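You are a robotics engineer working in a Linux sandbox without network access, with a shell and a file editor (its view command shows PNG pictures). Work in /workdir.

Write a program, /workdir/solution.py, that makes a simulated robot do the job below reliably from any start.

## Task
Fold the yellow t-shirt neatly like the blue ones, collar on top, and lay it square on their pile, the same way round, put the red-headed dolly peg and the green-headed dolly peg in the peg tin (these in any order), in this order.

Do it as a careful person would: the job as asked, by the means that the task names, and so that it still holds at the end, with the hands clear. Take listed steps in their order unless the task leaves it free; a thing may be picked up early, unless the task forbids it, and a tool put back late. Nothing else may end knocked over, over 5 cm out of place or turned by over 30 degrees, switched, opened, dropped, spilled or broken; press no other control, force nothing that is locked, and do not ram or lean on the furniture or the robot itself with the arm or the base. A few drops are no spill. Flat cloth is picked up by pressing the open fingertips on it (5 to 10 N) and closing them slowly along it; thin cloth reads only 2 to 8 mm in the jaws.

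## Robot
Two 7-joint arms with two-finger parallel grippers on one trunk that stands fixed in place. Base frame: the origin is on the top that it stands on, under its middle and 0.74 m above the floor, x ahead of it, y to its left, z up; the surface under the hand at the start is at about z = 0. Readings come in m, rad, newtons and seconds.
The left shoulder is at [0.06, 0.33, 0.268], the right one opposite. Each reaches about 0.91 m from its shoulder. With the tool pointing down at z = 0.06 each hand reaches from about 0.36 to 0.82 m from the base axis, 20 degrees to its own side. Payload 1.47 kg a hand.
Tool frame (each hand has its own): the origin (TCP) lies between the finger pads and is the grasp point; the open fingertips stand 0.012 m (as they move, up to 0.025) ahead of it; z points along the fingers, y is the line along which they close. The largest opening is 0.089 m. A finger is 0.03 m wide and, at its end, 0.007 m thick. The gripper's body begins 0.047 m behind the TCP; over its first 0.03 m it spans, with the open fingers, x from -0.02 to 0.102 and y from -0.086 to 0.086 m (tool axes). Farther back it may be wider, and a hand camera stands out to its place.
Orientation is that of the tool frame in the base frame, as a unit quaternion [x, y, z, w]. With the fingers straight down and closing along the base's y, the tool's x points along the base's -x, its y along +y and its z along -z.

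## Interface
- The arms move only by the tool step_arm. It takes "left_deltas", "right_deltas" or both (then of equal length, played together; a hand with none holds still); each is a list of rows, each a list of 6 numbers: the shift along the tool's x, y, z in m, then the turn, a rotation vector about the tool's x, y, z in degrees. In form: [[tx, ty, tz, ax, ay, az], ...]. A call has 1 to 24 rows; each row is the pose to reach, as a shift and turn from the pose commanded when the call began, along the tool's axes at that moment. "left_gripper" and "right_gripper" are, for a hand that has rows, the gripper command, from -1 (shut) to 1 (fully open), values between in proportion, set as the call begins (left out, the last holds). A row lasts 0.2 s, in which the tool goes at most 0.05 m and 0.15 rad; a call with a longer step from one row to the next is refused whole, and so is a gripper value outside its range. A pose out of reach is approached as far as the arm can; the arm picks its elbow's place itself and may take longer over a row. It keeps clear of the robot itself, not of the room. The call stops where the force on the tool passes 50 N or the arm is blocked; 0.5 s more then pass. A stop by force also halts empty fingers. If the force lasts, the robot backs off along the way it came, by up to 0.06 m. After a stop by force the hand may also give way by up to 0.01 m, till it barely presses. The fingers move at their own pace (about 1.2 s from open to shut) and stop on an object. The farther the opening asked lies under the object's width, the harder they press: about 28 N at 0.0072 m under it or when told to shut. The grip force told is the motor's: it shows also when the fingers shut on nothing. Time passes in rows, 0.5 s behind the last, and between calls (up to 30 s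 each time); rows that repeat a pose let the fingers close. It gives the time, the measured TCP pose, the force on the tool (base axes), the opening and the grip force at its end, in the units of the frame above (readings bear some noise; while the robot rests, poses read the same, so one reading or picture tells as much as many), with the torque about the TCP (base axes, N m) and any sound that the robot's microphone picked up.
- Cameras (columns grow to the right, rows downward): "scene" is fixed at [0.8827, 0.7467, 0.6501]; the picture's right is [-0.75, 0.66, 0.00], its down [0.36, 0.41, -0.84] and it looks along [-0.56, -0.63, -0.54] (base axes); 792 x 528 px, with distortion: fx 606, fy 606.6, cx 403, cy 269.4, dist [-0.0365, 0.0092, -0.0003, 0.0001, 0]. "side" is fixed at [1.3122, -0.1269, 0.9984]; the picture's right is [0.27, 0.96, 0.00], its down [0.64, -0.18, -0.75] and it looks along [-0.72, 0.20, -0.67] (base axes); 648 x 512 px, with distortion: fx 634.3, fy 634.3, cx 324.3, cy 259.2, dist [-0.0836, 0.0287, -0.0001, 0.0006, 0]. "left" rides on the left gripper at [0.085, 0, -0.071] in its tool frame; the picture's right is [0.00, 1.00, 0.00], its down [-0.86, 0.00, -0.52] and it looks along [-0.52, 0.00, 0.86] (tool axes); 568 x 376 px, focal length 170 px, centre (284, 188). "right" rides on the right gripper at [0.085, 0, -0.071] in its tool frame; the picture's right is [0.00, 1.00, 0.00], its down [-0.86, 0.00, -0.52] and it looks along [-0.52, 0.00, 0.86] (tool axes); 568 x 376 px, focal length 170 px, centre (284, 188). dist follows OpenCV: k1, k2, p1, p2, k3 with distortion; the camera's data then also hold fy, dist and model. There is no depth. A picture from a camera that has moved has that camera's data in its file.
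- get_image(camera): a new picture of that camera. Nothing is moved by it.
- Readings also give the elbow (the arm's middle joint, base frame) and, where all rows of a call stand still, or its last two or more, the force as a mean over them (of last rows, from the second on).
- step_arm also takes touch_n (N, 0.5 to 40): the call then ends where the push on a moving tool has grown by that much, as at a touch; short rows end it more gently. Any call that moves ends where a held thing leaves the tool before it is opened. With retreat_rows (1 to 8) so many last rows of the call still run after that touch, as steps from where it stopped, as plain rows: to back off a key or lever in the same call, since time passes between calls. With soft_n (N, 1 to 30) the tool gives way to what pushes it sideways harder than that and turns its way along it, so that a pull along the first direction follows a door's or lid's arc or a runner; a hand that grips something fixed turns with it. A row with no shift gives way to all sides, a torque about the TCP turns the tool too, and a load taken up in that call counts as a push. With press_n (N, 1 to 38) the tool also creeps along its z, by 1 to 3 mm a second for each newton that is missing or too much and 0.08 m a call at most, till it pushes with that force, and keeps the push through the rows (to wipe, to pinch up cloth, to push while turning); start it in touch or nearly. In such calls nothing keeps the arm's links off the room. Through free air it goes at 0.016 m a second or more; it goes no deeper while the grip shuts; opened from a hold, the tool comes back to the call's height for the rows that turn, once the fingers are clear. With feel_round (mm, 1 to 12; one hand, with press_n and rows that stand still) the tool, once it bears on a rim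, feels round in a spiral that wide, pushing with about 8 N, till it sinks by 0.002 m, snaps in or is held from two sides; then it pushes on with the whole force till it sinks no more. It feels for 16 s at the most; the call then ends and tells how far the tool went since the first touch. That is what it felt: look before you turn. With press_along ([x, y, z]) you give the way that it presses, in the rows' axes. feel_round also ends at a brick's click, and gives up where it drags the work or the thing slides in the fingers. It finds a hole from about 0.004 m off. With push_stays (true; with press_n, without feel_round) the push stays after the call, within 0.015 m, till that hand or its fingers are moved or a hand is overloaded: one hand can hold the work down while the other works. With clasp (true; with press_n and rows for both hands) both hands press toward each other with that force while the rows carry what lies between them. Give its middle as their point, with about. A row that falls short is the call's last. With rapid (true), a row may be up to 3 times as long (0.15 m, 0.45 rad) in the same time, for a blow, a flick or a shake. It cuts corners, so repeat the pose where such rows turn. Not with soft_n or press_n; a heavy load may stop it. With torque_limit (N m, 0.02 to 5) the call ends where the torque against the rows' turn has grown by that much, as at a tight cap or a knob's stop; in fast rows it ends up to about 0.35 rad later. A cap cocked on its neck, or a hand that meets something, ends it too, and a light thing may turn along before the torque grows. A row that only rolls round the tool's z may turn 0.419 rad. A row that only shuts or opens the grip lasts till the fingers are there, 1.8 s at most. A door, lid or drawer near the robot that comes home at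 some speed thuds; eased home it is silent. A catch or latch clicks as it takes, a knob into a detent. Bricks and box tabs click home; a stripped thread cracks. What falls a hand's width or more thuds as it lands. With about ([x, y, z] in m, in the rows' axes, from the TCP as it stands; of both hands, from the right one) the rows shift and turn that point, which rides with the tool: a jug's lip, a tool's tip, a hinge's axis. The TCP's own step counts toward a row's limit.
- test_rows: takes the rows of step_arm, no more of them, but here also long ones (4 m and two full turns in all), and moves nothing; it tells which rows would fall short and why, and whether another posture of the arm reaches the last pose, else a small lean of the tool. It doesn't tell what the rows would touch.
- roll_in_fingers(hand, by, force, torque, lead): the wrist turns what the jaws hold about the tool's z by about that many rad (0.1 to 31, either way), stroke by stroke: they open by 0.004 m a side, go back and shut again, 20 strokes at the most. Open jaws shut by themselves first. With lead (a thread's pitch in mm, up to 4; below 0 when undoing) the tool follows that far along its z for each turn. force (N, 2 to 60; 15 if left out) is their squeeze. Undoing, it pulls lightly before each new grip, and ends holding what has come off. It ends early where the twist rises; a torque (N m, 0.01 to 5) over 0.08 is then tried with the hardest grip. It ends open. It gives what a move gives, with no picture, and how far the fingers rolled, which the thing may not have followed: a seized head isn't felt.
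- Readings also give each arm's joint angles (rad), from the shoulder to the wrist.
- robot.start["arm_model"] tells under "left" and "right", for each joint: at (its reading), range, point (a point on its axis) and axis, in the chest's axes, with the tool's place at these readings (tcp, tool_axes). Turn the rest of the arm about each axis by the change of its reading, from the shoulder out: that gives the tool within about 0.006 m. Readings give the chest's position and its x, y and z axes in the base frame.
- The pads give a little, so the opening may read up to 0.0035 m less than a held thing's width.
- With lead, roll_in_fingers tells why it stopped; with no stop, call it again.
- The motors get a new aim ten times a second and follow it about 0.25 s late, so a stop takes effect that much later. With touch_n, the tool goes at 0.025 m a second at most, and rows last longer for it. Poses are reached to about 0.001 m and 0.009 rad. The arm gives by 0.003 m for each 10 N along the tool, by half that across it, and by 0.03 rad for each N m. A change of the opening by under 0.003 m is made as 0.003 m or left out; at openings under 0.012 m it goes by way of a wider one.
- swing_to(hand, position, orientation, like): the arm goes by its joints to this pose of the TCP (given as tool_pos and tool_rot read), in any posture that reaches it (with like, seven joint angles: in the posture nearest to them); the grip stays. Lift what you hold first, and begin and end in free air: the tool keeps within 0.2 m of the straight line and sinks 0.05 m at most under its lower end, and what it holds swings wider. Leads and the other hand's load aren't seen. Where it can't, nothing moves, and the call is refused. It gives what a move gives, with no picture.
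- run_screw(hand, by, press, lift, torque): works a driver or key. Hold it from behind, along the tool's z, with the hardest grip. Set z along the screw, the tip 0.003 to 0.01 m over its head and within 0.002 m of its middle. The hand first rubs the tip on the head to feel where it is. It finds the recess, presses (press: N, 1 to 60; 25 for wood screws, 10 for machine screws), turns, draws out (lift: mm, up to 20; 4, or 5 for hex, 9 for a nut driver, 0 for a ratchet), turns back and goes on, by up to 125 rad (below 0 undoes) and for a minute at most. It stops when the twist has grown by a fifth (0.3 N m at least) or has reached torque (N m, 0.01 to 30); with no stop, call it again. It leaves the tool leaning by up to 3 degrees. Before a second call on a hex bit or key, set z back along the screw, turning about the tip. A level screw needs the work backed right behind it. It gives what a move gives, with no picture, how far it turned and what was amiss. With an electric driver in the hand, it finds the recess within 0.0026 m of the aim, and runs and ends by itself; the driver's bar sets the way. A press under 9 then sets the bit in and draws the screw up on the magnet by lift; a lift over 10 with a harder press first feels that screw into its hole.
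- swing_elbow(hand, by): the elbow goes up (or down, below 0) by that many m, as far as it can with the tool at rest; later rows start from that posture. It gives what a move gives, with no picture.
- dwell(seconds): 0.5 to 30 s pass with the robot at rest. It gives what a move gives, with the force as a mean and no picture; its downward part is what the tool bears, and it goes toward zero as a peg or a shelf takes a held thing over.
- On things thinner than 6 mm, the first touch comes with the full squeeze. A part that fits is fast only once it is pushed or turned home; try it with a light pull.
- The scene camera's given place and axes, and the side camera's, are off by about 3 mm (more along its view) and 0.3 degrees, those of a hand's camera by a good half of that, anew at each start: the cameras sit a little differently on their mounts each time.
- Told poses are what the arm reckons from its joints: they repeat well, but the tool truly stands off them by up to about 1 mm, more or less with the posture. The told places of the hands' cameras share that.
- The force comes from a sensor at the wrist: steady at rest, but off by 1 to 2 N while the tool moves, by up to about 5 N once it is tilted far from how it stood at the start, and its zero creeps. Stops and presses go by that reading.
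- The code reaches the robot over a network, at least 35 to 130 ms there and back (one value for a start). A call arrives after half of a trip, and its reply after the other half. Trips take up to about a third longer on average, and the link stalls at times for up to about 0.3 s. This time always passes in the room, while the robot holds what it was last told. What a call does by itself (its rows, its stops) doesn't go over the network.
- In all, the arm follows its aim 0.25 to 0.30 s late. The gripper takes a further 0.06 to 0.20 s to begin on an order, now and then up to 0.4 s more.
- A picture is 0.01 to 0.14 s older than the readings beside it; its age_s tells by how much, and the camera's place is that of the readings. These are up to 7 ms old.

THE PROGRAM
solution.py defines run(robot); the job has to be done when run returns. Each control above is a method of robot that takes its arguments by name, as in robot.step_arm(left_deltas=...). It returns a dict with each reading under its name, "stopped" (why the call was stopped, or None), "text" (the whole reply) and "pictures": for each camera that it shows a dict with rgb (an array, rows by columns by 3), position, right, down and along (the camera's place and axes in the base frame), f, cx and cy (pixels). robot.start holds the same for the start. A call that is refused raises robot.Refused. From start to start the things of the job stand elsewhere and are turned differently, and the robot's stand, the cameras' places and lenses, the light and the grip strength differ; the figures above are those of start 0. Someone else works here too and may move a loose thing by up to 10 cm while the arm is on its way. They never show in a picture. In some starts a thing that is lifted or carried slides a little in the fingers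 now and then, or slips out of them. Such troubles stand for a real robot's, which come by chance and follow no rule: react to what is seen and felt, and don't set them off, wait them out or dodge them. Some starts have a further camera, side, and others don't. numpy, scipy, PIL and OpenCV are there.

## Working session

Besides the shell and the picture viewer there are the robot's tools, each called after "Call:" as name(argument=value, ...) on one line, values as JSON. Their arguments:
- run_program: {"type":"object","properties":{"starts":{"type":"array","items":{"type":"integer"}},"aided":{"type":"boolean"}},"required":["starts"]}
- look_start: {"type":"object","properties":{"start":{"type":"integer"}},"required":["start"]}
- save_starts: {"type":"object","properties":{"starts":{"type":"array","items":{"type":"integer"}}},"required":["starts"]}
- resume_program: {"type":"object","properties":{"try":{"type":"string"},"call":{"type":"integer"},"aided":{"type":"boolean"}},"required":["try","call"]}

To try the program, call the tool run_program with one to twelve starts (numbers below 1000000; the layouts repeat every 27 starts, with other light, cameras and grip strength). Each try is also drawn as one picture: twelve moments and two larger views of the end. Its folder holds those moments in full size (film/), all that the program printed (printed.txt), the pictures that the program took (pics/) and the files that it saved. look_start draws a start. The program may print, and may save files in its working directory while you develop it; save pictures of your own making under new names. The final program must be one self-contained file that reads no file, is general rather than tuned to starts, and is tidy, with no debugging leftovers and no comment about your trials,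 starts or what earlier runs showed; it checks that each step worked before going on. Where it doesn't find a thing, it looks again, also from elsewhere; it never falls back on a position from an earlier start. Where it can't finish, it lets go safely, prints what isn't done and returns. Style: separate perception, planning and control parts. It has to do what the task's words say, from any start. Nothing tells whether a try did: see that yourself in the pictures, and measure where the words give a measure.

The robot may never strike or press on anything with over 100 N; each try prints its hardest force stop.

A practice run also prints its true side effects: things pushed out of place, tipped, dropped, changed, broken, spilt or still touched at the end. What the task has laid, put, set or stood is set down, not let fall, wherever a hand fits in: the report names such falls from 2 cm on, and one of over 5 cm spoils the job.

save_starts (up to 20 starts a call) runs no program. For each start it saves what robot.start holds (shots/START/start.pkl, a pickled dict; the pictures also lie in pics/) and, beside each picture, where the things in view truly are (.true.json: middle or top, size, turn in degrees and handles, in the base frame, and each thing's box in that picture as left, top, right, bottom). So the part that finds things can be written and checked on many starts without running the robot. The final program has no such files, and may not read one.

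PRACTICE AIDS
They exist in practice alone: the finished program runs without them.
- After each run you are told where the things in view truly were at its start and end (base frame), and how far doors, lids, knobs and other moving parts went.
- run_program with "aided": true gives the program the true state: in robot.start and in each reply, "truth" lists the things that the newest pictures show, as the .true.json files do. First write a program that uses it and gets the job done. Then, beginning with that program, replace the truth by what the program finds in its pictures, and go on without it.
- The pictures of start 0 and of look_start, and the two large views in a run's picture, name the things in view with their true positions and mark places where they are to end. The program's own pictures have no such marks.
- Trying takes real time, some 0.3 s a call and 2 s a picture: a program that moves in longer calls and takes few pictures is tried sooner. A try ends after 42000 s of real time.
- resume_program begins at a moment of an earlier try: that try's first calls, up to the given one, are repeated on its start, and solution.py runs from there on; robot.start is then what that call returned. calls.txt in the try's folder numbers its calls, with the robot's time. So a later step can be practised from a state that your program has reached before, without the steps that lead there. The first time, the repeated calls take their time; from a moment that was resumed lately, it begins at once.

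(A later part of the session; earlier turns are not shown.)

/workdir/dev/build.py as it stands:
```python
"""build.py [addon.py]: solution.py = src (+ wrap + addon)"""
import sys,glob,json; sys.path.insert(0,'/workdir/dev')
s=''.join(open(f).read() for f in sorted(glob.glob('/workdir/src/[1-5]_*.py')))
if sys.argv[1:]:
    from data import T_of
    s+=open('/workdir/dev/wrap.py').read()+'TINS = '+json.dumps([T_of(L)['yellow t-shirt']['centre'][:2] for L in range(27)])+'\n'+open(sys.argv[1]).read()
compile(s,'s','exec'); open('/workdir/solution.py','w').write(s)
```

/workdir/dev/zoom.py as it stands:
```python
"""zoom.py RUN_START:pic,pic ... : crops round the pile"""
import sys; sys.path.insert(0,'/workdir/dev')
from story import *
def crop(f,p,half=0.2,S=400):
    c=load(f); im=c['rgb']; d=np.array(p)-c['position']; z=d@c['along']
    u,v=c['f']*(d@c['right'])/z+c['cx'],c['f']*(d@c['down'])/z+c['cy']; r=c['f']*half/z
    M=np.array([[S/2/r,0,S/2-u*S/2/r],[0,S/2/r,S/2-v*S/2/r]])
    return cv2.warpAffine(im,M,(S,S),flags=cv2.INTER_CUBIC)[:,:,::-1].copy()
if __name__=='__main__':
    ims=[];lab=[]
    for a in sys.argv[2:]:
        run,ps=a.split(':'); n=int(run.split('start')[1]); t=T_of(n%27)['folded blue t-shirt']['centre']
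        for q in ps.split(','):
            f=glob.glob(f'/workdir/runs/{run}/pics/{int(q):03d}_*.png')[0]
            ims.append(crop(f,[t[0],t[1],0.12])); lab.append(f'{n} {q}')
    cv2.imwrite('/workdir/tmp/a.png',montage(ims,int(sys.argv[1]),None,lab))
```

```bash
cd /workdir && cat src/5_job.py
```

```text
# ============================================================================================ job

class Job:
    """The steps of the job. Each looks first, acts, and is checked by the next look."""

    def __init__(self, robot):
        self.robot = robot
        self.arms = Arms(robot)
        self.table_end = self.obstacles = self.hem_place = self.pile = self.tin = None
        self.cloth = None  # as last seen; None once it has been touched
        self.cloth_place, self.cloth_is_wide = None, False
        self.hem_width = SHIRT_WIDTH / 2  # of the layer that is hidden under the packet
        self.least_bite = Carry.SHALLOW_BITE
        self.held_head = self.slide = 0.0  # where a held peg's head is from its middle, and its middle from the fingertips

    # ------------------------------------------------------------------------------------ looking

    def search(self, hand, find, what, first, wide=False):
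        """Looks down on the first place, then on others, until find makes something of a picture."""
        others = [(0.45, 0.3), (0.3, 0.42), (0.55, 0.15), (0.35, 0.1)]
        for index, place in enumerate([first] + [np.array(other) * (1, 1 if hand == 'left' else -0.5) for other in others]):
            self.look_from({hand: overhead(hand, place, wide or index > 0)})
            found = find(self.arms.photo(hand))
            if found is not None:
                return found
        raise Trouble(f'{what} cannot be found')

    def look_from(self, views):
        """Brings hands to viewing poses; a hand that has none steps aside."""
        goals = {hand: views.get(hand, aside(hand, views.values())) for hand in HANDS}
        way = {hand: goal for hand, goal in goals.items() if np.linalg.norm(self.arms.pose(hand)[:3] - goal[:3]) > 0.01}
        if way:
            self.arms.travel(way, None if self.arms.holds_peg() else FULL_OPENING)

    def survey(self):
        self.arms.swing('left', pose((0.36, 0.36), 0.36, 180, (20, 0)))
        self.arms.swing('right', pose((0.29, -0.1), 0.38, 180, (20, 0)))
        left, right = self.arms.photo('left'), self.arms.photo('right')
        self.table_end, self.obstacles = find_room(right)
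        self.hem_place = plan_hem_place(self.table_end, self.obstacles)
        cloth = find_cloth(right, 0.02)
        self.cloth_place = self.hem_place - 0.2 * AHEAD if cloth is None else cloth.points.mean(axis=0)
        self.pile = find_pile(left) or self.search('left', find_pile, 'the pile', np.array([0.45, 0.48]))
        self.look_at_pile()
        self.tin = find_tin(left) or self.search('left', find_tin, 'the tin', np.array([0.4, 0.25]))
        return find_free_table(left)

    def look_at_cloth(self):
        """The shirt as it lies now, seen from nearly straight above it."""
        for _ in range(3):
            if self.cloth is not None:
                break
            on_pile = self.pile.distance(self.cloth_place) < 0.03
            height = PILE_TOP + 0.012 if on_pile else 0.005 if self.cloth_is_wide else 0.01
            cloth = self.search('left' if self.cloth_place[1] > 0.15 else 'right', lambda picture: find_cloth(picture, height),
                                'the yellow shirt', self.cloth_place, self.cloth_is_wide)
            low, high = cloth.points.min(axis=0), cloth.points.max(axis=0)
            is_wide = (high - low).max() > 0.33
            if np.linalg.norm((low + high) / 2 - self.cloth_place) < 0.09 and is_wide <= self.cloth_is_wide:
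                self.cloth = cloth
            self.cloth_place, self.cloth_is_wide = (low + high) / 2, is_wide
        if self.cloth is None:
            raise Trouble('the yellow shirt cannot be seen whole')
        return self.cloth

    def look_at_pile(self):
        for _ in range(3):
            earlier, self.pile = self.pile, self.search('left', find_pile, 'the pile', self.pile.centre)
            if np.linalg.norm(self.pile.centre - earlier.centre) < 0.04:
                break

    # -------------------------------------------------------------------------------------- shirt

    def achieve(self, is_done, act, tries=3):
        """Acts on the shirt until it is seen to be as wanted. Returns whether it is."""
        for _ in range(tries):
            cloth = self.look_at_cloth()
            if is_done(cloth):
                return True
            self.cloth = None
            try:
                if act(cloth) is False:
                    return False
            except (Trouble, self.robot.Refused) as trouble:
                print(f'A move on the shirt failed: {trouble}')
                self.arms.let_go()
        return is_done(self.look_at_cloth())

    def expect_cloth(self, place, is_wide):
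        self.cloth_place, self.cloth_is_wide = place, is_wide

    def is_flat(self, cloth):
        body = find_body(cloth)
        return (body is not None and body.width > SHIRT_WIDTH - 0.05 and abs(heading(body.axis)) < 10
                and cloth.area > 0.85 * SHIRT_LENGTH * SHIRT_WIDTH
                and np.linalg.norm(body.at(body.length / 2) - self.hem_place) < 0.045)

    def spread(self, cloth):
        """One move toward a flat shirt."""
        hem = find_hem(cloth)
        if hem is not None and hem.width > 0.22 and cloth.area > 0.06:
            return self.lay_by_hem(hem)
        right_tip, left_tip = find_tips(cloth)
        plans = {'left': plan_sleeve_grip('left', *left_tip), 'right': plan_sleeve_grip('right', *right_tip)}
        if any(thing.distance(grip[:2]) < 0.01 for grip, _ in plans.values() for thing in (self.pile, self.tin)):
            return False
        if is_cramped(plans['right'][0], self.obstacles):
            return self.drag_heap(*plans['left'])
        return self.stretch_by_sleeves(plans)

    def drag_heap(self, grip, run_up):
        """Pulls the heap into the open with the left hand."""
        self.look_from({'left': shifted(run_up, z=0.15)})
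        self.arms.pinch({'left': grip}, NARROW, {'left': run_up})
        pull = np.array([0.45, self.hem_place[1] + 0.12]) - grip[:2]
        pull *= min(1, 0.16 / np.linalg.norm(pull))
        self.expect_cloth(self.cloth_place + 0.6 * pull, False)
        self.arms.carry_cloth({'left': [shifted(grip, 0.2 * pull, 0.009), shifted(grip, pull, 0.007)]}, 0.03)
        self.arms.release(['left'], WIDE, {'left': 0.02 * unit(pull)})

    def stretch_by_sleeves(self, plans):
        """Takes the heap by the two corners that stick out of it, stretches it and lays it down."""
        arms, y, yaws = self.arms, plan_stretch_lane(self.hem_place, self.obstacles), (270, 180)
        arms.pinch({hand: grip for hand, (grip, _) in plans.items()}, NARROW,
                   {hand: run_up for hand, (_, run_up) in plans.items()})
        self.expect_cloth(np.array([0.34, y]), True)
        arms.carry_cloth(plan_lift_by_sleeves({hand: arms.pose(hand) for hand in HANDS}, y, yaws))
        span = self.stretch(side_by_side(0.42, y, 0.335, 0.52, yaws), 2.0)
        arms.carry_cloth(plan_lay_by_sleeves(y, span, self.table_end, self.tin, yaws))
        arms.release(HANDS, WIDE)

    def stretch(self, poses, force):
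        """Draws the hands apart until the cloth between them is taut. Returns a span just short of that."""
        self.arms.carry_cloth(poses, 0.01, touch_n=force)
        return tips_of(self.arms.pose('left'))[1] - tips_of(self.arms.pose('right'))[1] - 0.008

    def lay_by_hem(self, hem):
        """Hangs the shirt from the corners of its hem and lays it out flat, collar toward the robot."""
        grips, (left, right) = plan_hem_grips(hem, self.obstacles)
        arms, place, span = self.arms, self.hem_place + [0, (left - right) / 2], left + right
        arms.pinch(grips, NARROW)
        self.expect_cloth(self.hem_place - SHIRT_LENGTH / 2 * AHEAD, True)
        arms.carry_cloth(as_way([side_by_side(hem.centre[0] - 0.14, (hem.centre[1] + place[1]) / 2, 0.275, span - 0.01),
                                 side_by_side(0.25, place[1], 0.425, span - 0.01)]))
        span = self.stretch(side_by_side(0.25, place[1], 0.425, span + 0.05), 1.5)
        arms.carry_cloth(plan_lay_by_hem(place, span))
        arms.release(HANDS, NARROW)

    def fold_side(self, side):
        """Folds one side in, so that the strip left is centred on the collar and as wide as the pile."""
        width = self.pile.width - 0.012

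        def half_width(cloth, body):
            other = np.median(side_reach(cloth, body, -side))
            return width / 2 if other > width / 2 + 0.03 else np.clip(width - other, width / 2 - 0.012, width / 2 + 0.012)

        def is_done(cloth, tolerance=0.022):
            body = find_body(cloth)
            return body is not None and side_reach(cloth, body, side).max() < half_width(cloth, body) + tolerance

        def fold(cloth):
            body = find_body(cloth)
            if body is None:
                return False
            grips, way, strokes = plan_side_fold(cloth, body, side, half_width(cloth, body), self.table_end, self.obstacles)
            self.arms.pinch(grips, NARROW)
            self.arms.carry_cloth(way, 0.03)
            self.arms.release(HANDS, MEDIUM, strokes)

        return self.achieve(is_done, fold) or is_done(self.look_at_cloth(), 0.04)

    def fold_in_half(self, cloth):
        body = find_body(cloth)
        if body is None:
            return False
        length = self.pile.length + 0.006
        grips, way = plan_half_fold(cloth, body, length)
        _, self.hem_width = cross_section(cloth, body, body.length / 2 - 0.022)
        self.arms.pinch(grips, SHOULDER_OPENING)
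        self.expect_cloth(body.at(length / 2 + 0.02), False)
        self.arms.carry_cloth(way, 0.04)
        self.arms.release(HANDS, NARROW, dict.fromkeys(HANDS, 0.054 * body.axis))

    def packet_place(self):
        """Where the packet is turned the pile's way round: on the open table, well inside its far edge."""
        return Box(np.array([min(0.42, self.table_end - 0.15), self.hem_place[1]]), self.pile.axis, 0, 0)

    def spin(self, packet):
        """Presses on the packet's middle with spread fingers, and slides and turns it on the table."""
        grip, way = plan_spin(packet, self.packet_place())
        self.look_from({'right': shifted(grip, z=0.15)})
        self.arms.press({'right': grip}, FULL_OPENING, 5)
        self.expect_cloth(self.packet_place().centre, False)
        sunk = self.arms.pose('right')[2] - grip[2] - 0.0015
        self.arms.move({'right': [shifted(tool, z=sunk) for tool in way]}, 0.015, press_n=5)
        self.arms.move({'right': shifted(self.arms.pose('right'), z=0.09)})

    def bring_to_pile(self, cloth):
        """One move of the packet: a turn on the table, or the carry onto the pile."""
        packet = find_packet(cloth)
        if packet is None:
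            return False
        if packet.axis @ self.pile.axis < np.cos(np.radians(20)):
            return self.spin(packet)
        self.look_at_pile()
        self.look_from({})
        return self.carry_to_pile(Carry(cloth, packet, self.hem_width, self.least_bite))

    def carry_to_pile(self, carry):
        arms, goal = self.arms, carry.goal_on(self.pile)
        arms.pinch_edges(carry.grips(), carry.opening, carry.squeeze())
        if min(map(arms.width, HANDS)) < 0.0061 and carry.bite < Carry.DEEP_BITE - 0.006:
            print('A hand holds too few layers of the folded shirt: it is taken again, deeper.')
            self.least_bite = carry.bite + 0.009
            return arms.release_edges(carry.opening, carry.spread(carry.packet))
        arms.carry_cloth(carry.lift(), 0.035)
        try:
            arms.carry_cloth(carry.cross(arms.between_hands(), goal), 0.04)
        except Trouble:
            arms.move(carry.cross(arms.between_hands(), carry.packet))
            arms.move(carry.lay(carry.packet, 0.0), 0.025)
            raise
        self.expect_cloth(self.pile.centre, False)
        arms.carry_cloth(carry.lay(goal, PILE_TOP), 0.025)
        arms.release_edges(carry.opening, carry.spread(goal))

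    def is_on_pile(self, cloth):
        return self.pile.distance(cloth.points.mean(axis=0)) < 0

    def has_even_fold(self, cloth):
        return plan_corner_stroke(cloth, self.pile) is None

    def stroke_corner(self, cloth):
        above, *stroke = plan_corner_stroke(cloth, self.pile)
        self.arms.travel({'left': above}, 0.025)
        self.arms.move({'left': stroke}, [0.02, 0.008, 0.02])

    def is_square_on_pile(self, cloth):
        packet = find_packet(cloth)
        if packet is None:
            return False
        overhang, shortfall, _ = misfit(cloth, packet, self.pile)
        return overhang < 0.022 and shortfall < 0.026

    def tug(self, cloth):
        packet = find_packet(cloth)
        if packet is None:
            return False
        plan = plan_tug(cloth, packet, misfit(cloth, packet, self.pile)[2])
        if plan is None:
            return False
        grips, way = plan
        self.arms.pinch(grips, WIDE)
        self.arms.carry_cloth(way, 0.012)
        self.arms.release(['left'], WIDE)

    def do_shirt(self):
        """Returns whether the shirt, once it is on the pile, also lies square on it."""
        for _ in range(2):
            if (self.achieve(self.is_flat, self.spread, 7) and self.fold_side(-1) and self.fold_side(1)
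                    and self.achieve(lambda cloth: find_packet(cloth) is not None, self.fold_in_half)
                    and self.achieve(self.is_on_pile, self.bring_to_pile, 6)):
                self.achieve(self.has_even_fold, self.stroke_corner, 1)
                return self.achieve(self.is_square_on_pile, self.tug, 2)
        raise Trouble('it would not fold')

    # --------------------------------------------------------------------------------------- pegs

    def peg_lookout(self):
        return self.tin.centre + 0.08 * AHEAD

    def pick_peg(self, peg, colour):
        """Takes a peg, after looking at it once more from right above."""
        arms = self.arms
        for _ in range(3):
            arms.travel({'left': over_peg(peg, 0.095)}, PEG_OPENING)
            earlier, peg = peg, find_peg(arms.photo('left'), colour, peg.centre)
            if peg is None:
                raise Trouble('it is no longer where it was seen')
            if np.linalg.norm(peg.centre - earlier.centre) < 0.015:
                break
        arms.move({'left': over_peg(peg, 0.07)}, 0.03)
        arms.move({'left': [over_peg(peg, 0.034), over_peg(peg, -0.004)]}, touch_n=4)
        if tips_of(arms.pose('left'))[2] > 0.019:
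            raise Trouble('the fingers met something on the way down')
        arms.move({'left': shifted(arms.pose('left'), z=0.001)}, opening=0)
        self.held_head, self.slide = PEG_HEAD * np.sign(peg.axis @ direction(arms.pose('left')[3])), 0.0
        self.carry_peg(peg)

    def carry_peg(self, bed):
        self.arms.move({'left': over_peg(bed, PEG_CARRY_HEIGHT, self.slide)})
        if not self.arms.holds_peg():
            raise Trouble('it is not in the jaws')

    def hover_peg(self, bed, colour):
        """Brings the held peg low over its bed and sees how far it has slid in the jaws. Returns the picture."""
        arms = self.arms
        self.carry_peg(bed)
        arms.move({'left': over_peg(bed, PEG_HOVER_HEIGHT, self.slide)}, touch_n=3.5)
        picture, tool = arms.photo('left'), arms.pose('left')
        head = find_held_head(picture, colour, tips_of(tool), tool[3])
        if head is not None:
            self.slide = np.clip(0.85 * (head - self.held_head), -PEG_HEAD, PEG_HEAD)  # a little less keeps the fingers off the walls
        return picture

    def set_peg_down(self, entry, bed, floor):
        """Lowers the held peg until it touches. Lets go, and returns True, only if it went all the way down."""
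        arms = self.arms
        stations = ((entry, tips_of(arms.pose('left'))[2]), (entry, floor + 0.03), (bed, floor + 0.021), (bed, floor - 0.004))
        arms.move({'left': [over_peg(place, z, self.slide) for place, z in stations]}, [0.045, 0.045, 0.003, 0.002], touch_n=3.5)
        if tips_of(arms.pose('left'))[2] > floor + 0.024:
            return False
        arms.release(['left'], arms.width('left') + 0.006)
        return True

    def draw_peg(self, press, shift):
        """Lays both fingertips lightly on a peg and, if they do come to rest at its height, slides it."""
        arms = self.arms
        arms.travel({'left': over_peg(press, 0.11)}, PEG_OPENING)
        arms.move({'left': [over_peg(press, 0.05), over_peg(press, 0.01)]}, touch_n=2.5)
        if 0.012 < tips_of(arms.pose('left'))[2] < 0.032:
            arms.stay(['left'], 3, press_n=2.5)
            arms.move({'left': shifted(arms.pose('left'), shift)}, 0.005, press_n=2.5)
        arms.release(['left'], PEG_OPENING)

    def clear_pegs_from_pile(self, free, clearance):
        """Moves a peg aside that could not be taken later without brushing the folded shirt."""
        for colour in PEG_COLOURS:
            peg = find_peg(self.search('left', lambda picture: picture, 'a view', self.peg_lookout()), colour)
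            rest = plan_peg_rest(free, clearance, self.hem_place, self.pile, self.tin)
            if peg is not None and rest is not None and finger_room(peg, [round_pile(self.pile)]) < 0.006:
                clearance = np.minimum(clearance, rest.distance(free))
                try:
                    self.pick_peg(peg, colour)
                    self.hover_peg(rest, colour)
                    if not self.set_peg_down(rest, rest, 0.0):
                        raise Trouble('something is in the way')
                except Trouble as trouble:
                    print(f'The {colour} peg could not be moved aside: {trouble}')
                    self.arms.let_go()

    def look_into_tin(self):
        """Where the heads of the pegs in the tin lie, by colour."""
        def tin_and_heads(picture):
            tin = find_tin(picture)
            if tin is None or np.linalg.norm(tin.centre - self.tin.centre) > 0.15:
                return None
            return tin, heads_in_tin(picture, tin)

        self.tin, heads = self.search('left', tin_and_heads, 'the tin', self.peg_lookout())
        return heads

    def tin_has_stayed(self, picture):
        """A check from just above the tin, where the hand hides too much of it to find it afresh."""
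        tin = find_tin(picture, self.tin)
        return tin is not None and np.linalg.norm(tin.centre - self.tin.centre) < 0.013

    def look_for_peg(self, colour):
        """A peg, and the things that may be in the fingers' way."""
        def peg_and_things(picture):
            pegs = {other: find_peg(picture, other) for other in PEG_COLOURS}
            peg = pegs.pop(colour)
            return peg and (peg, [self.tin, round_pile(self.pile), *filter(None, pegs.values())])

        return self.search('left', peg_and_things, f'the {colour} peg', self.peg_lookout())

    def stow_peg(self, colour, heads):
        peg, things = self.look_for_peg(colour)
        if self.tin.distance(peg.centre) < -0.015:
            return
        draw = plan_peg_draw(peg, things, self.table_end)
        if draw is not None:
            self.draw_peg(*draw)
            peg, _ = self.look_for_peg(colour)
        self.pick_peg(peg, colour)
        # If the peg meets the rim with one end, the tin is found again and the peg is tried farther along it.
        for index, shift in enumerate((0, 0, 0.012, -0.012)):
            entry, bed = plan_peg_bed(self.tin, [head for other, head in heads.items() if other != colour], shift)
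            picture = self.hover_peg(entry, colour)
            if (index > 0 or self.tin_has_stayed(picture)) and self.set_peg_down(entry, bed, TIN_FLOOR):
                return
            self.carry_peg(entry)
            heads = self.look_into_tin()
        self.carry_peg(peg)
        raise Trouble('it does not go down into the tin')

    def do_pegs(self):
        tries = dict.fromkeys(PEG_COLOURS, 0)
        while True:
            heads = self.look_into_tin()
            missing = [colour for colour in PEG_COLOURS if colour not in heads]
            if not missing:
                return
            colour = min(missing, key=tries.get)
            if tries[colour] == 6:
                raise Trouble('not in the tin: the ' + ' and the '.join(missing) + ' peg')
            tries[colour] += 1
            try:
                self.stow_peg(colour, heads)
            except (Trouble, self.robot.Refused) as trouble:
                print(f'A try with the {colour} peg failed: {trouble}')
                self.arms.let_go()


def run(robot):
    job = Job(robot)
    undone = 'the yellow shirt is not folded on the pile, and the pegs are not in the tin'
    try:
        job.clear_pegs_from_pile(*job.survey())
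        is_square = job.do_shirt()
        undone = 'the pegs are not both in the tin'
        job.do_pegs()
    except (Trouble, robot.Refused, ValueError) as trouble:
        print(f'Not done: {undone} ({trouble}).')
        try:
            job.arms.let_go()
        except (Trouble, robot.Refused) as trouble:
            print(f'The hands could not be cleared: {trouble}')
    else:
        print('Done: the yellow shirt lies folded on the pile, and both pegs are in the tin.' if is_square else
              'Not done: the yellow shirt does not lie square on the pile. Both pegs are in the tin.')
```

```bash
cd /workdir && cat src/2_perception.py src/4_control.py
```

```text
# ===================================================================================== perception

class TopView:
    """A hand camera's picture laid onto a level plane.

    red and blue are log ratios to green, light is log green. All three are taken relative to the
    table top in the same picture, which cancels exposure and colour cast.
    """

    def __init__(self, picture, height, around=None, radius=0.15, cell=0.002):
        low, high = ((0.0, -0.65), (0.85, 0.8)) if around is None else (around - radius, around + radius)
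        self.cell = cell
        self.points = np.dstack(np.meshgrid(np.arange(low[0], high[0], cell),
                                            np.arange(low[1], high[1], cell), indexing='ij'))
        rays = np.dstack([self.points, np.full(self.points.shape[:2], height)]) - picture['position']
        depth = np.maximum(rays @ picture['along'], 1e-6)
        column = (picture['f'] * (rays @ picture['right']) / depth + picture['cx']).astype('f4')
        row = (picture['f'] * (rays @ picture['down']) / depth + picture['cy']).astype('f4')
        rows, columns = picture['rgb'].shape[:2]
        self.seen = (column >= 0) & (column <= columns - 1) & (row >= 0) & (row <= rows - 1)
        colours = cv2.remap(self._relative_colours(picture['rgb']), column, row, cv2.INTER_LINEAR)
        self.red, self.blue, self.light = np.moveaxis(colours, -1, 0)

    @staticmethod
    def _relative_colours(rgb):
        red, green, blue = np.moveaxis(np.log(cv2.GaussianBlur(rgb.astype('f4'), (0, 0), 0.7) + 4), -1, 0)
        colours = np.dstack([red - green, blue - green, green])
        sample = colours[::3, ::3].reshape(-1, 3)
        table = sample[(sample[:, 0] < -0.15) & (sample[:, 1] < 0.06) & (sample[:, 1] > -0.3)]
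        if len(table) < 100:
            raise Trouble('the table top is not in view')
        return colours - np.median(table, axis=0)

    def bare_table(self):
        return self.seen & (np.abs(self.red) < 0.19) & (np.abs(self.blue) < 0.16)

    def plain_ground(self):
        """1 where there is neither wood nor wicker, yellow cloth or floor."""
        return (self.seen & (self.red - self.blue < 0.5)).astype(float)

    def sample(self, layer, points):
        index = (points - self.points[0, 0]) / self.cell
        return ndimage.map_coordinates(layer, np.moveaxis(index, -1, 0), order=1)


def opened(mask, size):
    return cv2.morphologyEx(mask.astype('u1'), cv2.MORPH_OPEN, np.ones((size, size), 'u1')) > 0


def grown(mask, size):
    return cv2.dilate(mask.astype('u1'), np.ones((size, size), 'u1')) > 0


def blobs(view, mask, smallest, largest=np.inf):
    """The connected parts of a mask within a range of areas, largest first."""
    _, labels, sizes, _ = cv2.connectedComponentsWithStats(mask.astype('u1'))
    areas = sizes[1:, cv2.CC_STAT_AREA] * view.cell ** 2
    return [labels == index + 1 for index in np.argsort(-areas) if smallest <= areas[index] <= largest]


def extent(points, origin, way, half_width=0.012):
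    """How far the points reach from the origin in a narrow lane along the given way."""
    along, across = Box(origin, way, 0, 0).local(points).T
    lane = along[np.abs(across) < half_width]
    return float(np.percentile(lane, 99.5)) if len(lane) else 0.0


def fit_edge(points, origin, way, span):
    """The distance from the origin of the edge that faces the given way, and the angle it is turned by."""
    lanes = np.linspace(-span / 2, span / 2, 9)
    reach = [extent(points, origin + lane * left_of(way), way, span / 16) for lane in lanes]
    slope, offset = stats.siegelslopes(reach, lanes)
    return offset, -np.degrees(np.arctan(slope))


def fit_box(points, axis, spread=30):
    """The rectangle that the points fill, spurs left out; its axis is within the spread of the given one."""
    sample = points[::max(1, len(points) // 3000) | 1]

    def box_at(angle):
        frame = Box(np.zeros(2), direction(angle), 0, 0)
        low, high = np.percentile(frame.local(sample), [1.5, 98.5], axis=0)
        return Box(frame.at(*(low + high) / 2), frame.axis, *(high - low) / 0.97)

    boxes = (box_at(heading(axis) + turn) for turn in np.arange(-spread, spread + 1, 3))
    box = min(boxes, key=lambda box: box.length * box.width)
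    turns = [fit_edge(points, box.centre, side * left_of(box.axis), 0.7 * box.length)[1] for side in (1, -1)]
    return box_at(heading(box.axis) + np.clip(np.mean(turns), -6, 6))


def extreme(points, way):
    reach = points @ way
    return points[reach > reach.max() - 0.002].mean(axis=0)


@dataclass
class Cloth:
    """The yellow shirt's footprint, and the middle of the print on its front if that shows."""
    points: np.ndarray
    area: float
    print_at: np.ndarray


def cloth_mask(view):
    """The largest patch of yellow, with its creases and its print. Wood and wicker are redder."""
    yellow = opened((view.blue < np.minimum(-0.33, -0.78 * view.red)) & (view.red > 0.2), 3)
    patches = blobs(view, ~opened(~yellow, 5), 0.005)
    return ndimage.binary_fill_holes(patches[0]) if patches else np.zeros_like(view.seen)


def find_cloth(picture, height):
    view = TopView(picture, height)
    mask = cloth_mask(view)
    if not mask.any():
        return None
    prints = blobs(view, mask & (view.red > 0.9), 0.001)
    return Cloth(view.points[mask], mask.sum() * view.cell ** 2, view.points[prints[0]].mean(axis=0) if prints else None)


def corner_at(cloth, tip):
    """A corner of the footprint and the way that it points."""
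    corner = cloth.points[np.linalg.norm(cloth.points - tip, axis=1) < 0.028]
    return tip, unit(tip - corner.mean(axis=0))


def find_tips(cloth):
    """The two corners of a heap that lie farthest apart, the right or near one first."""
    hull = cv2.convexHull(cloth.points.astype('f4'))[:, 0].astype(float)
    spans = np.linalg.norm(hull[:, None] - hull[None], axis=-1)
    ends = hull[list(np.unravel_index(spans.argmax(), spans.shape))]
    return [corner_at(cloth, tip) for tip in sorted(ends, key=sum)]


def find_hem(cloth):
    """The straight edge far from the robot, as a box of no length that faces outward, or None."""
    far = cloth.points[cloth.points[:, 0] > cloth.points[:, 0].max() - 0.1]
    left, right = extreme(far, direction(45)), extreme(far, direction(-45))
    width = np.linalg.norm(left - right)
    if not 0.14 < width < SHIRT_WIDTH + 0.03:
        return None
    middle, outward = (left + right) / 2, -left_of(left - right) / width
    bulge, turn = fit_edge(cloth.points, middle - 0.05 * outward, outward, 0.8 * width)
    if abs(bulge - 0.05) > 0.02 or abs(turn) > 10 or abs(heading(outward)) > 25:
        return None
    return Box(middle, outward, 0, width)


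def find_body(cloth):
    """The shirt at full length on its front, as a box along its middle from collar to hem, or None."""
    hem = find_hem(cloth)
    if hem is None or cloth.print_at is not None:
        return None
    offset, turn = fit_edge(cloth.points, hem.at(-0.05), hem.axis, 0.8 * hem.width)
    hem = Box(hem.at(offset - 0.05), direction(heading(hem.axis) + turn), 0, hem.width)
    local = hem.local(cloth.points)
    top = local[local[:, 0] < local[:, 0].min() + 0.04]
    collar = np.array([top[:, 0].min(), top[:, 1].mean()])
    halves = [top[side * (top[:, 1] - collar[1]) > 0.015] for side in (1, -1)]
    if all(len(half) for half in halves):
        left, right = (extreme(half, -AHEAD) for half in halves)
        if abs(left[1] - right[1] - COLLAR_WIDTH) < 0.025:
            collar = (left + right) / 2
    if abs(collar[0] + SHIRT_LENGTH) > 0.035:
        return None
    return Box(hem.at(collar[0] / 2, collar[1]), hem.axis, -collar[0], hem.width)


def side_reach(cloth, body, side):
    """How far the cloth reaches out from the body's middle line, at several places from shoulder to hem."""
    places = np.linspace(0.05 - body.length / 2, body.length / 2 - 0.02, 14)
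    return np.array([extent(cloth.points, body.at(along), side * left_of(body.axis)) for along in places])


def cross_section(cloth, box, along):
    """At a place along a box: how far the cloth's middle lies left of the box's middle line, and how wide it is."""
    left, right = (extent(cloth.points, box.at(along), side * left_of(box.axis), 0.015) for side in (1, -1))
    return (left - right) / 2, left + right


def find_packet(cloth):
    """The folded shirt, front up, its axis running from the collar to the fold, or None."""
    if cloth.print_at is None:
        return None
    box = fit_box(cloth.points, cloth.print_at - cloth.points.mean(axis=0))
    if not (0.17 < box.length < 0.28 and 0.15 < box.width < 0.24 and cloth.area > 0.85 * box.length * box.width):
        return None
    fold, _ = fit_edge(cloth.points, box.centre, box.axis, 0.75 * box.width)
    collar = np.mean([extent(cloth.points, box.at(0, side * COLLAR_WIDTH / 2), -box.axis, 0.02) for side in (1, -1)])
    return Box(box.at((fold - collar) / 2), box.axis, fold + collar, box.width)


def top_length(cloth, packet):
    """From the packet's fold to the points of its collar, which are too thin to be measured themselves."""
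    return (packet.at(packet.length / 2) - cloth.print_at) @ packet.axis + PRINT_TO_COLLAR


def find_room(picture):
    """The x of the table's far edge, and points of what stands on the table besides the shirt."""
    view = TopView(picture, 0.0)
    x, y = np.moveaxis(view.points, -1, 0)
    clear = opened(view.bare_table(), 3) | grown(cloth_mask(view), 9)
    end = x[:, 0][(clear & (np.abs(y) < 0.2)).sum(axis=1) * view.cell > 0.15].max()
    taken = opened(view.seen & ~clear, 4) & (x > 0.18) & (x < end - 0.012)
    return end + 0.012, view.points[taken & grown(~taken, 3)]


def find_free_table(picture):
    """Points on the bare table, with their distances from everything else."""
    view = TopView(picture, 0.0, cell=0.004)
    free = ~opened(~view.bare_table(), 2)
    return view.points[free], ndimage.distance_transform_edt(free)[free] * view.cell


def find_pile(picture):
    """The top blue shirt, its axis running from the collar to the fold."""
    view = TopView(picture, PILE_TOP - 0.01)
    blue = opened((view.blue - view.red > 0.25) & (view.blue > 0.1), 5)
    for mask in blobs(view, blue, 0.75 * PILE_AREA, 1.4 * PILE_AREA):
        points = view.points[ndimage.binary_fill_holes(mask)]
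        box = fit_box(points, AHEAD, 45)
        if box.width > box.length:
            box = fit_box(points, left_of(box.axis), 3)
        along = box.local(points)[:, 0]
        if len(points) * view.cell ** 2 < 0.85 * box.length * box.width or np.ptp(along) > 1.35 * box.width:
            continue
        if (along > along.max() - 0.018).sum() < (along < along.min() + 0.018).sum():
            box.axis, along = -box.axis, -along
        # The thin collar points and the rounded sides read a little small.
        collar, fold = along.min() - 0.008, np.percentile(along, 99.7) + 0.002
        return Box(box.at((collar + fold) / 2), box.axis, fold - collar, box.width + 0.007)
    return None


def tin_silhouette(tin, camera):
    """What the tin covers in the plane of its rim, the outer walls that face the camera included."""
    half, nadir = np.array([tin.length, tin.width]) / 2, tin.local(camera[:2])
    shrink = (camera[2] - TIN_RIM) / (camera[2] - TIN_FLOOR)
    low = np.minimum(-half, nadir - (half + nadir) * shrink)
    high = np.maximum(half, nadir + (half - nadir) * shrink)
    return Box(tin.at(*(low + high) / 2), tin.axis, *(high - low))


def find_tin(picture, earlier=None):
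    """The tin, found by four pale sides round a warm-coloured floor; only about as it stood earlier, if given."""
    above_hand = dict(picture, rgb=picture['rgb'][:GRIPPER_ROW])
    view = TopView(above_hand, TIN_RIM, earlier and earlier.centre, radius=0.2, cell=0.003)
    pale = np.clip(2 - np.abs(view.red - 0.33) / 0.13, 0, 1) * np.clip(2 - np.abs(view.blue - 0.05) / 0.13, 0, 1)
    shine = (pale * np.clip(view.light + 0.9, 0, 1.6)).astype('f4')
    warm = (np.clip((view.red - view.blue - 0.14) / 0.1, 0, 1) * (view.blue > -0.3) * (view.red < 0.7)).astype('f4')
    offsets = np.dstack(np.meshgrid(*[np.arange(-31, 32) * view.cell] * 2, indexing='ij'))

    def match(guess, angle):
        outline = tin_silhouette(Box(guess, direction(angle), TIN_LENGTH, TIN_WIDTH), picture['position'])
        depth = outline.distance(guess + offsets)
        rim, outside, inside = (np.exp(-((depth - at) / 0.0025) ** 2) for at in (-0.003, 0.004, -0.025))
        along, across = np.moveaxis(outline.local(guess + offsets) / [outline.length, outline.width], -1, 0)
        scores = cv2.filter2D(warm, -1, inside / inside.sum())
        for side in (along > abs(across), -along > abs(across), across > abs(along), -across > abs(along)):
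            contrast = cv2.filter2D(shine, -1, side * (rim / rim[side].sum() - outside / outside[side].sum()))
            scores *= np.maximum(contrast, 0.03) ** 0.25
        return scores.max(), angle, view.points[np.unravel_index(scores.argmax(), scores.shape)]

    if earlier is None:
        _, angle, centre = max(match(np.asarray(picture['position'][:2]), angle) for angle in range(0, 180, 6))
    else:
        angle, centre = heading(earlier.axis), earlier.centre
    score, angle, centre = max(match(centre, angle + step) for step in range(-6, 7, 2))
    return Box(centre, direction(angle), TIN_LENGTH, TIN_WIDTH) if score > 0.15 else None


def head_mask(view, colour):
    return view.red > 0.8 if colour == 'red' else (view.red < -0.1) & (view.red + view.blue < -0.22)


def find_heads(view, colour):
    """The places of small balls of a peg head's colour that have plain ground round them."""
    _, _, sizes, middles = cv2.connectedComponentsWithStats(head_mask(view, colour).astype('u1'))
    areas = sizes[:, cv2.CC_STAT_AREA] * view.cell ** 2
    heads = view.points[0, 0] + middles[(areas > 3e-5) & (areas < 6e-4), ::-1] * view.cell
    ring = 0.018 * direction(np.arange(0, 360, 20)).T
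    return heads[view.sample(view.plain_ground(), heads[:, None] + ring).mean(axis=1) > 0.5]


def find_peg(picture, colour, near=None):
    """The peg with a head of this colour: a wooden bar on plain ground. Its axis points to the head."""
    view = TopView(picture, PEG_HEIGHT, near, radius=0.16, cell=0.002 if near is None else 0.001)
    wood = np.clip((view.red - view.blue - 0.3) / 0.2, 0, 1) * (view.blue > -0.38) * (view.red < 0.8)
    ground = view.plain_ground()
    angles = np.radians(np.arange(0, 360, 3))[:, None, None]
    back = np.linspace(0.012, 0.074, 14)[:, None]

    def share(layer, head, *sides):
        x = head[0] - back * np.cos(angles) - np.array(sides) * np.sin(angles)
        y = head[1] - back * np.sin(angles) + np.array(sides) * np.cos(angles)
        return view.sample(layer, np.stack([x, y], axis=-1)).mean(axis=(1, 2))

    best, found = 0.3, None
    for head in find_heads(view, colour):
        # A side with the other peg close along it counts half.
        left, right = (np.maximum(share(ground, head, side * 0.018), share(ground, head, side * 0.04) / 2) for side in (1, -1))
        scores = share(wood, head, -0.005, 0, 0.005) * left * right
        if scores.max() > best:
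            best, axis = scores.max(), direction(np.degrees(angles.flat[scores.argmax()]))
            found = Box(head - PEG_HEAD * axis, axis, PEG_LENGTH, PEG_WIDTH)
    if found is None:
        return None
    body = view.points[(wood > 0.5) & (found.distance(view.points) < 0.007)]
    slope, offset = np.polyfit(*found.local(body).T, 1)
    return Box(found.at(0, offset), unit(found.at(1, slope) - found.at(0, 0)), PEG_LENGTH, PEG_WIDTH)


def find_held_head(picture, colour, tips, yaw):
    """How far along the yaw the head of the peg in the jaws is from the fingertips, or None."""
    view = TopView(picture, tips[2] + 0.004, tips[:2], radius=0.1, cell=0.001)
    lane = Box(tips[:2], direction(yaw), 2 * PEG_LENGTH, 0.024)
    heads = blobs(view, opened(head_mask(view, colour) & view.seen & (lane.distance(view.points) < 0), 3), 3e-5, 5e-4)
    if not heads:
        return None
    along = lane.local(view.points[heads[0]].mean(axis=0))[0]
    return min(along, 0.75 * along)  # beyond the fingers only the top of the head shows, and that seems farther off


def heads_in_tin(picture, tin):
    """Where the heads of the pegs in the tin lie, by colour. They look paler in the light that its walls reflect."""
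    view = TopView(picture, TIN_FLOOR + PEG_WIDTH / 2, tin.centre, radius=0.1, cell=0.001)
    inside = view.seen & (tin.distance(view.points) < 0)
    masks = {'red': (view.red > 0.7) & (view.red + view.blue > 0.65), 'green': (view.red < 0.15) & (view.red + view.blue < 0.02)}
    return {colour: view.points[head].mean(axis=0)
            for colour, mask in masks.items() for head in blobs(view, opened(mask & inside, 4), 4e-5, 4e-4)[:1]}
# ======================================================================================== control

JAW_PACE = 0.0158  # how far the jaws open or shut in one row


class Arms:
    """Moves both arms through poses and reports what they hold."""

    def __init__(self, robot):
        self.robot = robot
        self.state = robot.start

    def pose(self, hand):
        position = np.array(self.state[hand + '_tool_pos'])
        rotation = Rotation.from_quat(self.state[hand + '_tool_rot'])
        fingers = rotation.apply([0, 0, 1])
        lean = direction(heading(fingers)) * np.degrees(np.arccos(np.clip(-fingers[2], -1, 1)))
        yaw = heading((lean_rotation(lean).inv() * rotation).apply([-1, 0, 0]))
        last_joint = np.degrees(self.state[hand + '_joint angles'][6]) * (1 if hand == 'left' else -1)
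        return pose(position, position[2], near_angle(yaw, bearing(hand, position) + 180 + last_joint), lean)

    def between_hands(self):
        return np.mean([tips_of(self.pose(hand))[:2] for hand in HANDS], axis=0)

    def width(self, hand):
        return self.state[hand + '_width']

    def push(self, hand):
        return self.state[hand + '_contact_force'][2]

    def holds_cloth(self, hand):
        return 0.001 < self.width(hand) < 0.018

    def holds_peg(self):
        return 0.009 < self.width('left') < 0.023 and self.state['left_gripper_force'] > 5

    def photo(self, hand):
        return self.robot.get_image(camera=hand)['pictures'][hand]

    def _step(self, rows, opening, **options):
        for hand, deltas in rows.items():
            options[hand + '_deltas'] = np.asarray(deltas, float).tolist()
            if opening is not None:
                options[hand + '_gripper'] = 2 * opening / FULL_OPENING - 1
        self.state = self.robot.step_arm(**options)
        return self.state['stopped']

    def _commanded(self, hand):
        """The commanded pose, which lies below the measured one while the hand presses."""
        return shifted(self.pose(hand), z=-0.0004 * self.push(hand) if self.push(hand) > 3 else 0.0)

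    def _deltas(self, hand, poses):
        start = self._commanded(hand)
        back = orientation(start).inv()
        return [np.append(back.apply(tool[:3] - start[:3]), (back * orientation(tool)).as_rotvec(degrees=True))
                for tool in poses]

    def _play(self, rows, opening, **options):
        """One call with a row for each pose."""
        stopped = self._step({hand: self._deltas(hand, poses) for hand, poses in rows.items()}, opening, **options)
        if stopped:
            raise Trouble(stopped)

    def _rows(self, way, stride, turn):
        """Cuts a way into rows, equally many for all hands. Yaws go round the last joint's stop."""
        legs = {hand: [self.pose(hand)] + [pose(tool, tool[2], near_angle(tool[3], bearing(hand, tool) + 180), tool[4:])
                                           for tool in poses] for hand, poses in way.items()}
        rows = {hand: [] for hand in way}
        count = len(next(iter(way.values())))
        for leg, longest in enumerate(np.broadcast_to(stride, count)):
            moves = {hand: poses[leg + 1] - poses[leg] for hand, poses in legs.items()}
            parts = max(max(np.linalg.norm(move[:3]) / longest, 1.1 * np.radians(np.linalg.norm(move[3:])) / turn)
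                        for move in moves.values())
            shares = np.linspace(0, 1, max(1, int(np.ceil(parts))) + 1)[1:]
            for hand, move in moves.items():
                rows[hand] += [legs[hand][leg] + share * move for share in shares]
        return rows

    def move(self, way, stride=0.045, opening=None, leeway=0.15, **options):
        """Follows a way, straying by the leeway at most. Returns True if it ended early at a touch that was asked for."""
        way = {hand: poses if isinstance(poses, list) else [poses] for hand, poses in way.items()}
        turn = 0.4 if options.get('rapid') else 0.14
        for _ in range(8):
            rows = self._rows(way, stride, turn)
            stopped = self._step({hand: self._deltas(hand, poses[:24]) for hand, poses in rows.items()},
                                 opening, **options)
            if stopped and 'touch_n' in options:
                return True
            if stopped:
                raise Trouble(stopped)
            # A call also ends at a row that falls short: go on with the rows after it.
            gaps = sum(np.linalg.norm((np.array(poses[:24]) - self.pose(hand)) * [1, 1, 1, 2e-3, 2e-3, 2e-3], axis=1)
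                       for hand, poses in rows.items())
            done = len(gaps) if gaps[-1] < 0.012 * len(way) else gaps.argmin() + 2
            way, stride = {hand: poses[done:] for hand, poses in rows.items()}, np.max(stride)
            if gaps.min() > leeway or (gaps[-1] > 0.04 and not any(way.values())):
                break
            if not any(way.values()):
                return False
        raise Trouble('a hand cannot reach its place')

    def travel(self, way, opening=None):
        self.move(way, 0.11, opening, rapid=True)

    def swing(self, hand, tool):
        """Goes to a pose in the arm's plain elbow-up posture."""
        side, turn = (1 if hand == 'left' else -1), bearing(hand, tool)
        like = [-side * np.radians(turn), -0.2, 0, 1.7, 0, 1.4, side * np.radians(near_angle(tool[3] - turn - 180, 0))]
        try:
            self.state = self.robot.swing_to(hand=hand, position=tool[:3].tolist(), like=[float(q) for q in like],
                                             orientation=orientation(tool).as_quat().tolist())
        except self.robot.Refused:
            self.move({hand: tool})

    def stay(self, hands, rows, opening=None, **options):
        stopped = self._step({hand: np.zeros((rows, 6)) for hand in hands}, opening, **options)
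        if stopped:
            raise Trouble(stopped)

    def press(self, grips, opening, force, run_up=None):
        """Comes down on the given poses and presses the fingertips on what lies there."""
        last = run_up or {hand: shifted(grip, z=0.03) for hand, grip in grips.items()}
        way = {hand: [raised(hand, last[hand], rise) for rise in (0.1, 0.04, 0)] + [grips[hand]] for hand in grips}
        self.move(way, [0.1, 0.06, 0.04, 0.025], opening, rapid=True)
        for _ in range(3):
            self.stay(grips, 3, press_n=force)
            if all(self.push(hand) > force - 3 for hand in grips):
                return
        raise Trouble('the fingertips found nothing to press on')

    def pinch(self, grips, opening, run_up=None):
        self.press(grips, opening, 7, run_up)
        self.stay(grips, 1, opening=0)
        self.check_cloth(grips)

    def _shift_with_jaws(self, shifts, travel, opening, extra_rows=0):
        """Shifts each hand in the time that its jaws take for their travel. A hand that is rolled keeps its lower finger level."""
        shares = np.minimum(JAW_PACE / travel * np.arange(1, np.ceil(travel / JAW_PACE) + extra_rows + 1), 1)
        rises = {hand: opening / 2 * max(0.0, abs(orientation(self.pose(hand)).apply([0, 1, 0])[2]) - 0.25) for hand in shifts}
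        self._play({hand: [shifted(self._commanded(hand), share * shift, share * rises[hand]) for share in shares]
                    for hand, shift in shifts.items()}, opening)

    def pinch_edges(self, grips, opening, squeeze):
        """Pinches thick edges, each hand moving by its squeeze as it shuts."""
        self.press(grips, opening, 6)
        self._shift_with_jaws(squeeze, opening, 0, 4)
        self.check_cloth(grips)

    def release_edges(self, opening, spread):
        self._shift_with_jaws(spread, opening, opening)
        self.release(spread, opening)

    def check_cloth(self, hands):
        if not all(self.holds_cloth(hand) for hand in hands):
            raise Trouble('the cloth is not in the jaws')

    def carry_cloth(self, way, stride=0.045, **options):
        self.move(way, stride, leeway=0.025, **options)
        self.check_cloth(way)

    def release(self, hands, opening, strokes=None):
        """Opens, strokes the cloth's end flat by a shift for each hand, and rises."""
        profile = [(0, 0)] * 3 + [(1 / 3, 0), (2 / 3, 0), (1, 0)] * bool(strokes) + [(1, 0.03), (1, 0.06), (1, 0.09)]
        strokes = strokes or dict.fromkeys(hands, np.zeros(2))
        self._play({hand: [raised(hand, shifted(self.pose(hand), share * strokes[hand]), rise) for share, rise in profile]
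                    for hand in hands}, opening)

    def let_go(self):
        """Sets down whatever is held, opens and rises."""
        holding = [hand for hand in HANDS if 0.001 < self.width(hand) < 0.024]
        down = {hand: shifted(self.pose(hand), z=0.015 - tips_of(self.pose(hand))[2]) for hand in holding}
        high = {hand: shifted(tool, z=0.09) for hand, tool in down.items() if self.pose(hand)[2] > tool[2] + 0.09}
        if high:
            self.move(high)
        if down:
            self.move(down, touch_n=4)
        self.release([hand for hand in HANDS if hand in holding or self.pose(hand)[2] < 0.15] or HANDS, MEDIUM)
```

```bash
cd /workdir && python3 dev/build.py dev/a_side.py && python3 -c "import ast;ast.parse(open('solution.py').read())" && wc -l solution.py && sed -n 34,44p runs/040_start186/calls.txt
```

```text
1509 solution.py
34 71.5 s step_arm
35 72.8 s step_arm
36 77.2 s step_arm
37 79.7 s step_arm
38 82.0 s step_arm
39 82.1 s get_image
40 85.7 s step_arm
41 87.0 s step_arm
42 88.8 s step_arm
43 91.3 s step_arm
44 94.4 s step_arm
```

Call:
resume_program(try="040_start186", call=39, aided=true)

```text
start 186: the program ran to its end; ended at 129 s after 21 calls; force stops 0; side effects: none; picture: runs/041_start186/film.png
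truly, at the start (base frame, m): yellow t-shirt middle [0.18, -0.033, 0.032], its own corners (two of the hem, then the upper outer ends) [[0.184, 0.047, 0.001], [0.184, -0.027, 0.001], [0.075, -0.071, 0.001], [0.263, 0.013, 0.001]], the middle of its top edge [0.148, -0.114, 0.005], 21% lying open; red-headed dolly peg middle [0.36, 0.306, 0.016], turned 163.0 degrees; peg tin top [0.242, 0.265, 0.012], turned 90.0 degrees; green-headed dolly peg middle [0.457, 0.23, 0.015], turned -161.0 degrees; folded blue t-shirt middle [0.329, 0.502, 0.039], turned 92.0 degrees; folded blue t-shirt middle [0.33, 0.51, 0.018], turned 90.0 degrees; peg board middle [0.32, 0.265, 0.004], turned 90.0 degrees; linen board middle [0.33, 0.507, 0.004], turned 91.0 degrees; peg tin middle [0.242, 0.265, 0.031], turned 90.0 degrees
truly, at the end (base frame, m): yellow t-shirt middle [0.453, -0.016, 0.012], its own corners (two of the hem, then the upper outer ends) [[0.51, 0.05, 0.011], [0.513, -0.041, 0.017], [0.472, -0.092, 0.024], [0.491, 0.034, 0.015]], the middle of its top edge [0.557, -0.034, -0.035], 30% lying open; red-headed dolly peg middle [0.36, 0.306, 0.016], turned 163.0 degrees; peg tin top [0.242, 0.265, 0.012], turned 90.0 degrees; green-headed dolly peg middle [0.457, 0.23, 0.015], turned -161.0 degrees; peg board middle [0.32, 0.265, 0.004], turned 90.0 degrees; peg tin middle [0.242, 0.265, 0.031], turned 90.0 degrees; folded blue t-shirt middle [0.329, 0.502, 0.039], turned 92.0 degrees; folded blue t-shirt middle [0.33, 0.51, 0.018], turned 90.0 degrees; linen board middle [0.33, 0.507, 0.004], turned 91.0 degrees; ironing basket middle [0.313, -0.388, 0.04], turned 172.0 degrees
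result True True True
```

```bash
cd /workdir && cat dev/stages.py && ls runs/041_start186 runs/041_start186/pics && cat runs/041_start186/printed.txt | tail -20
```

```text
"""stages.py RUN starts: right-camera looks at the shirt (no log needed)"""
import sys; sys.path.insert(0,'/workdir/dev')
from zoom import *
ims=[];lab=[];N=6
for n in sys.argv[2:]:
    run=f'/workdir/runs/{sys.argv[1]}_start{n}'
    F=sorted(glob.glob(run+'/pics/*right.png'))[1:]
    for f in F[-N:]:
        p=load(f); c=find_cloth(p,.006); m=(c.points.min(0)+c.points.max(0))/2; S=300; h=.25
        ims.append(ortho(p,m[0]-h,m[0]+h,m[1]-h,m[1]+h,res=2*h/S,z=.006)[:S,:S,::-1].copy()); lab.append(f'{n} {f[-13:-10]}')
cv2.imwrite('/workdir/tmp/a.png',montage(ims,N,None,lab))
runs/041_start186:
calls.txt
film
film.png
log.txt
pics
printed.txt
solution.py

runs/041_start186/pics:
051_right.json
051_right.png
060_right.json
060_right.png
070_right.json
070_right.png
079_right.json
079_right.png
result True True True
```

```bash
cd /workdir && python3 dev/stages.py 040 186 && cp tmp/a.png tmp/b.png && sed -i 's/\[1:\]$/[int(sys.argv[1]!="041"):]/' dev/stages.py && python3 dev/stages.py 041 186
```

```text
(no output)
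```

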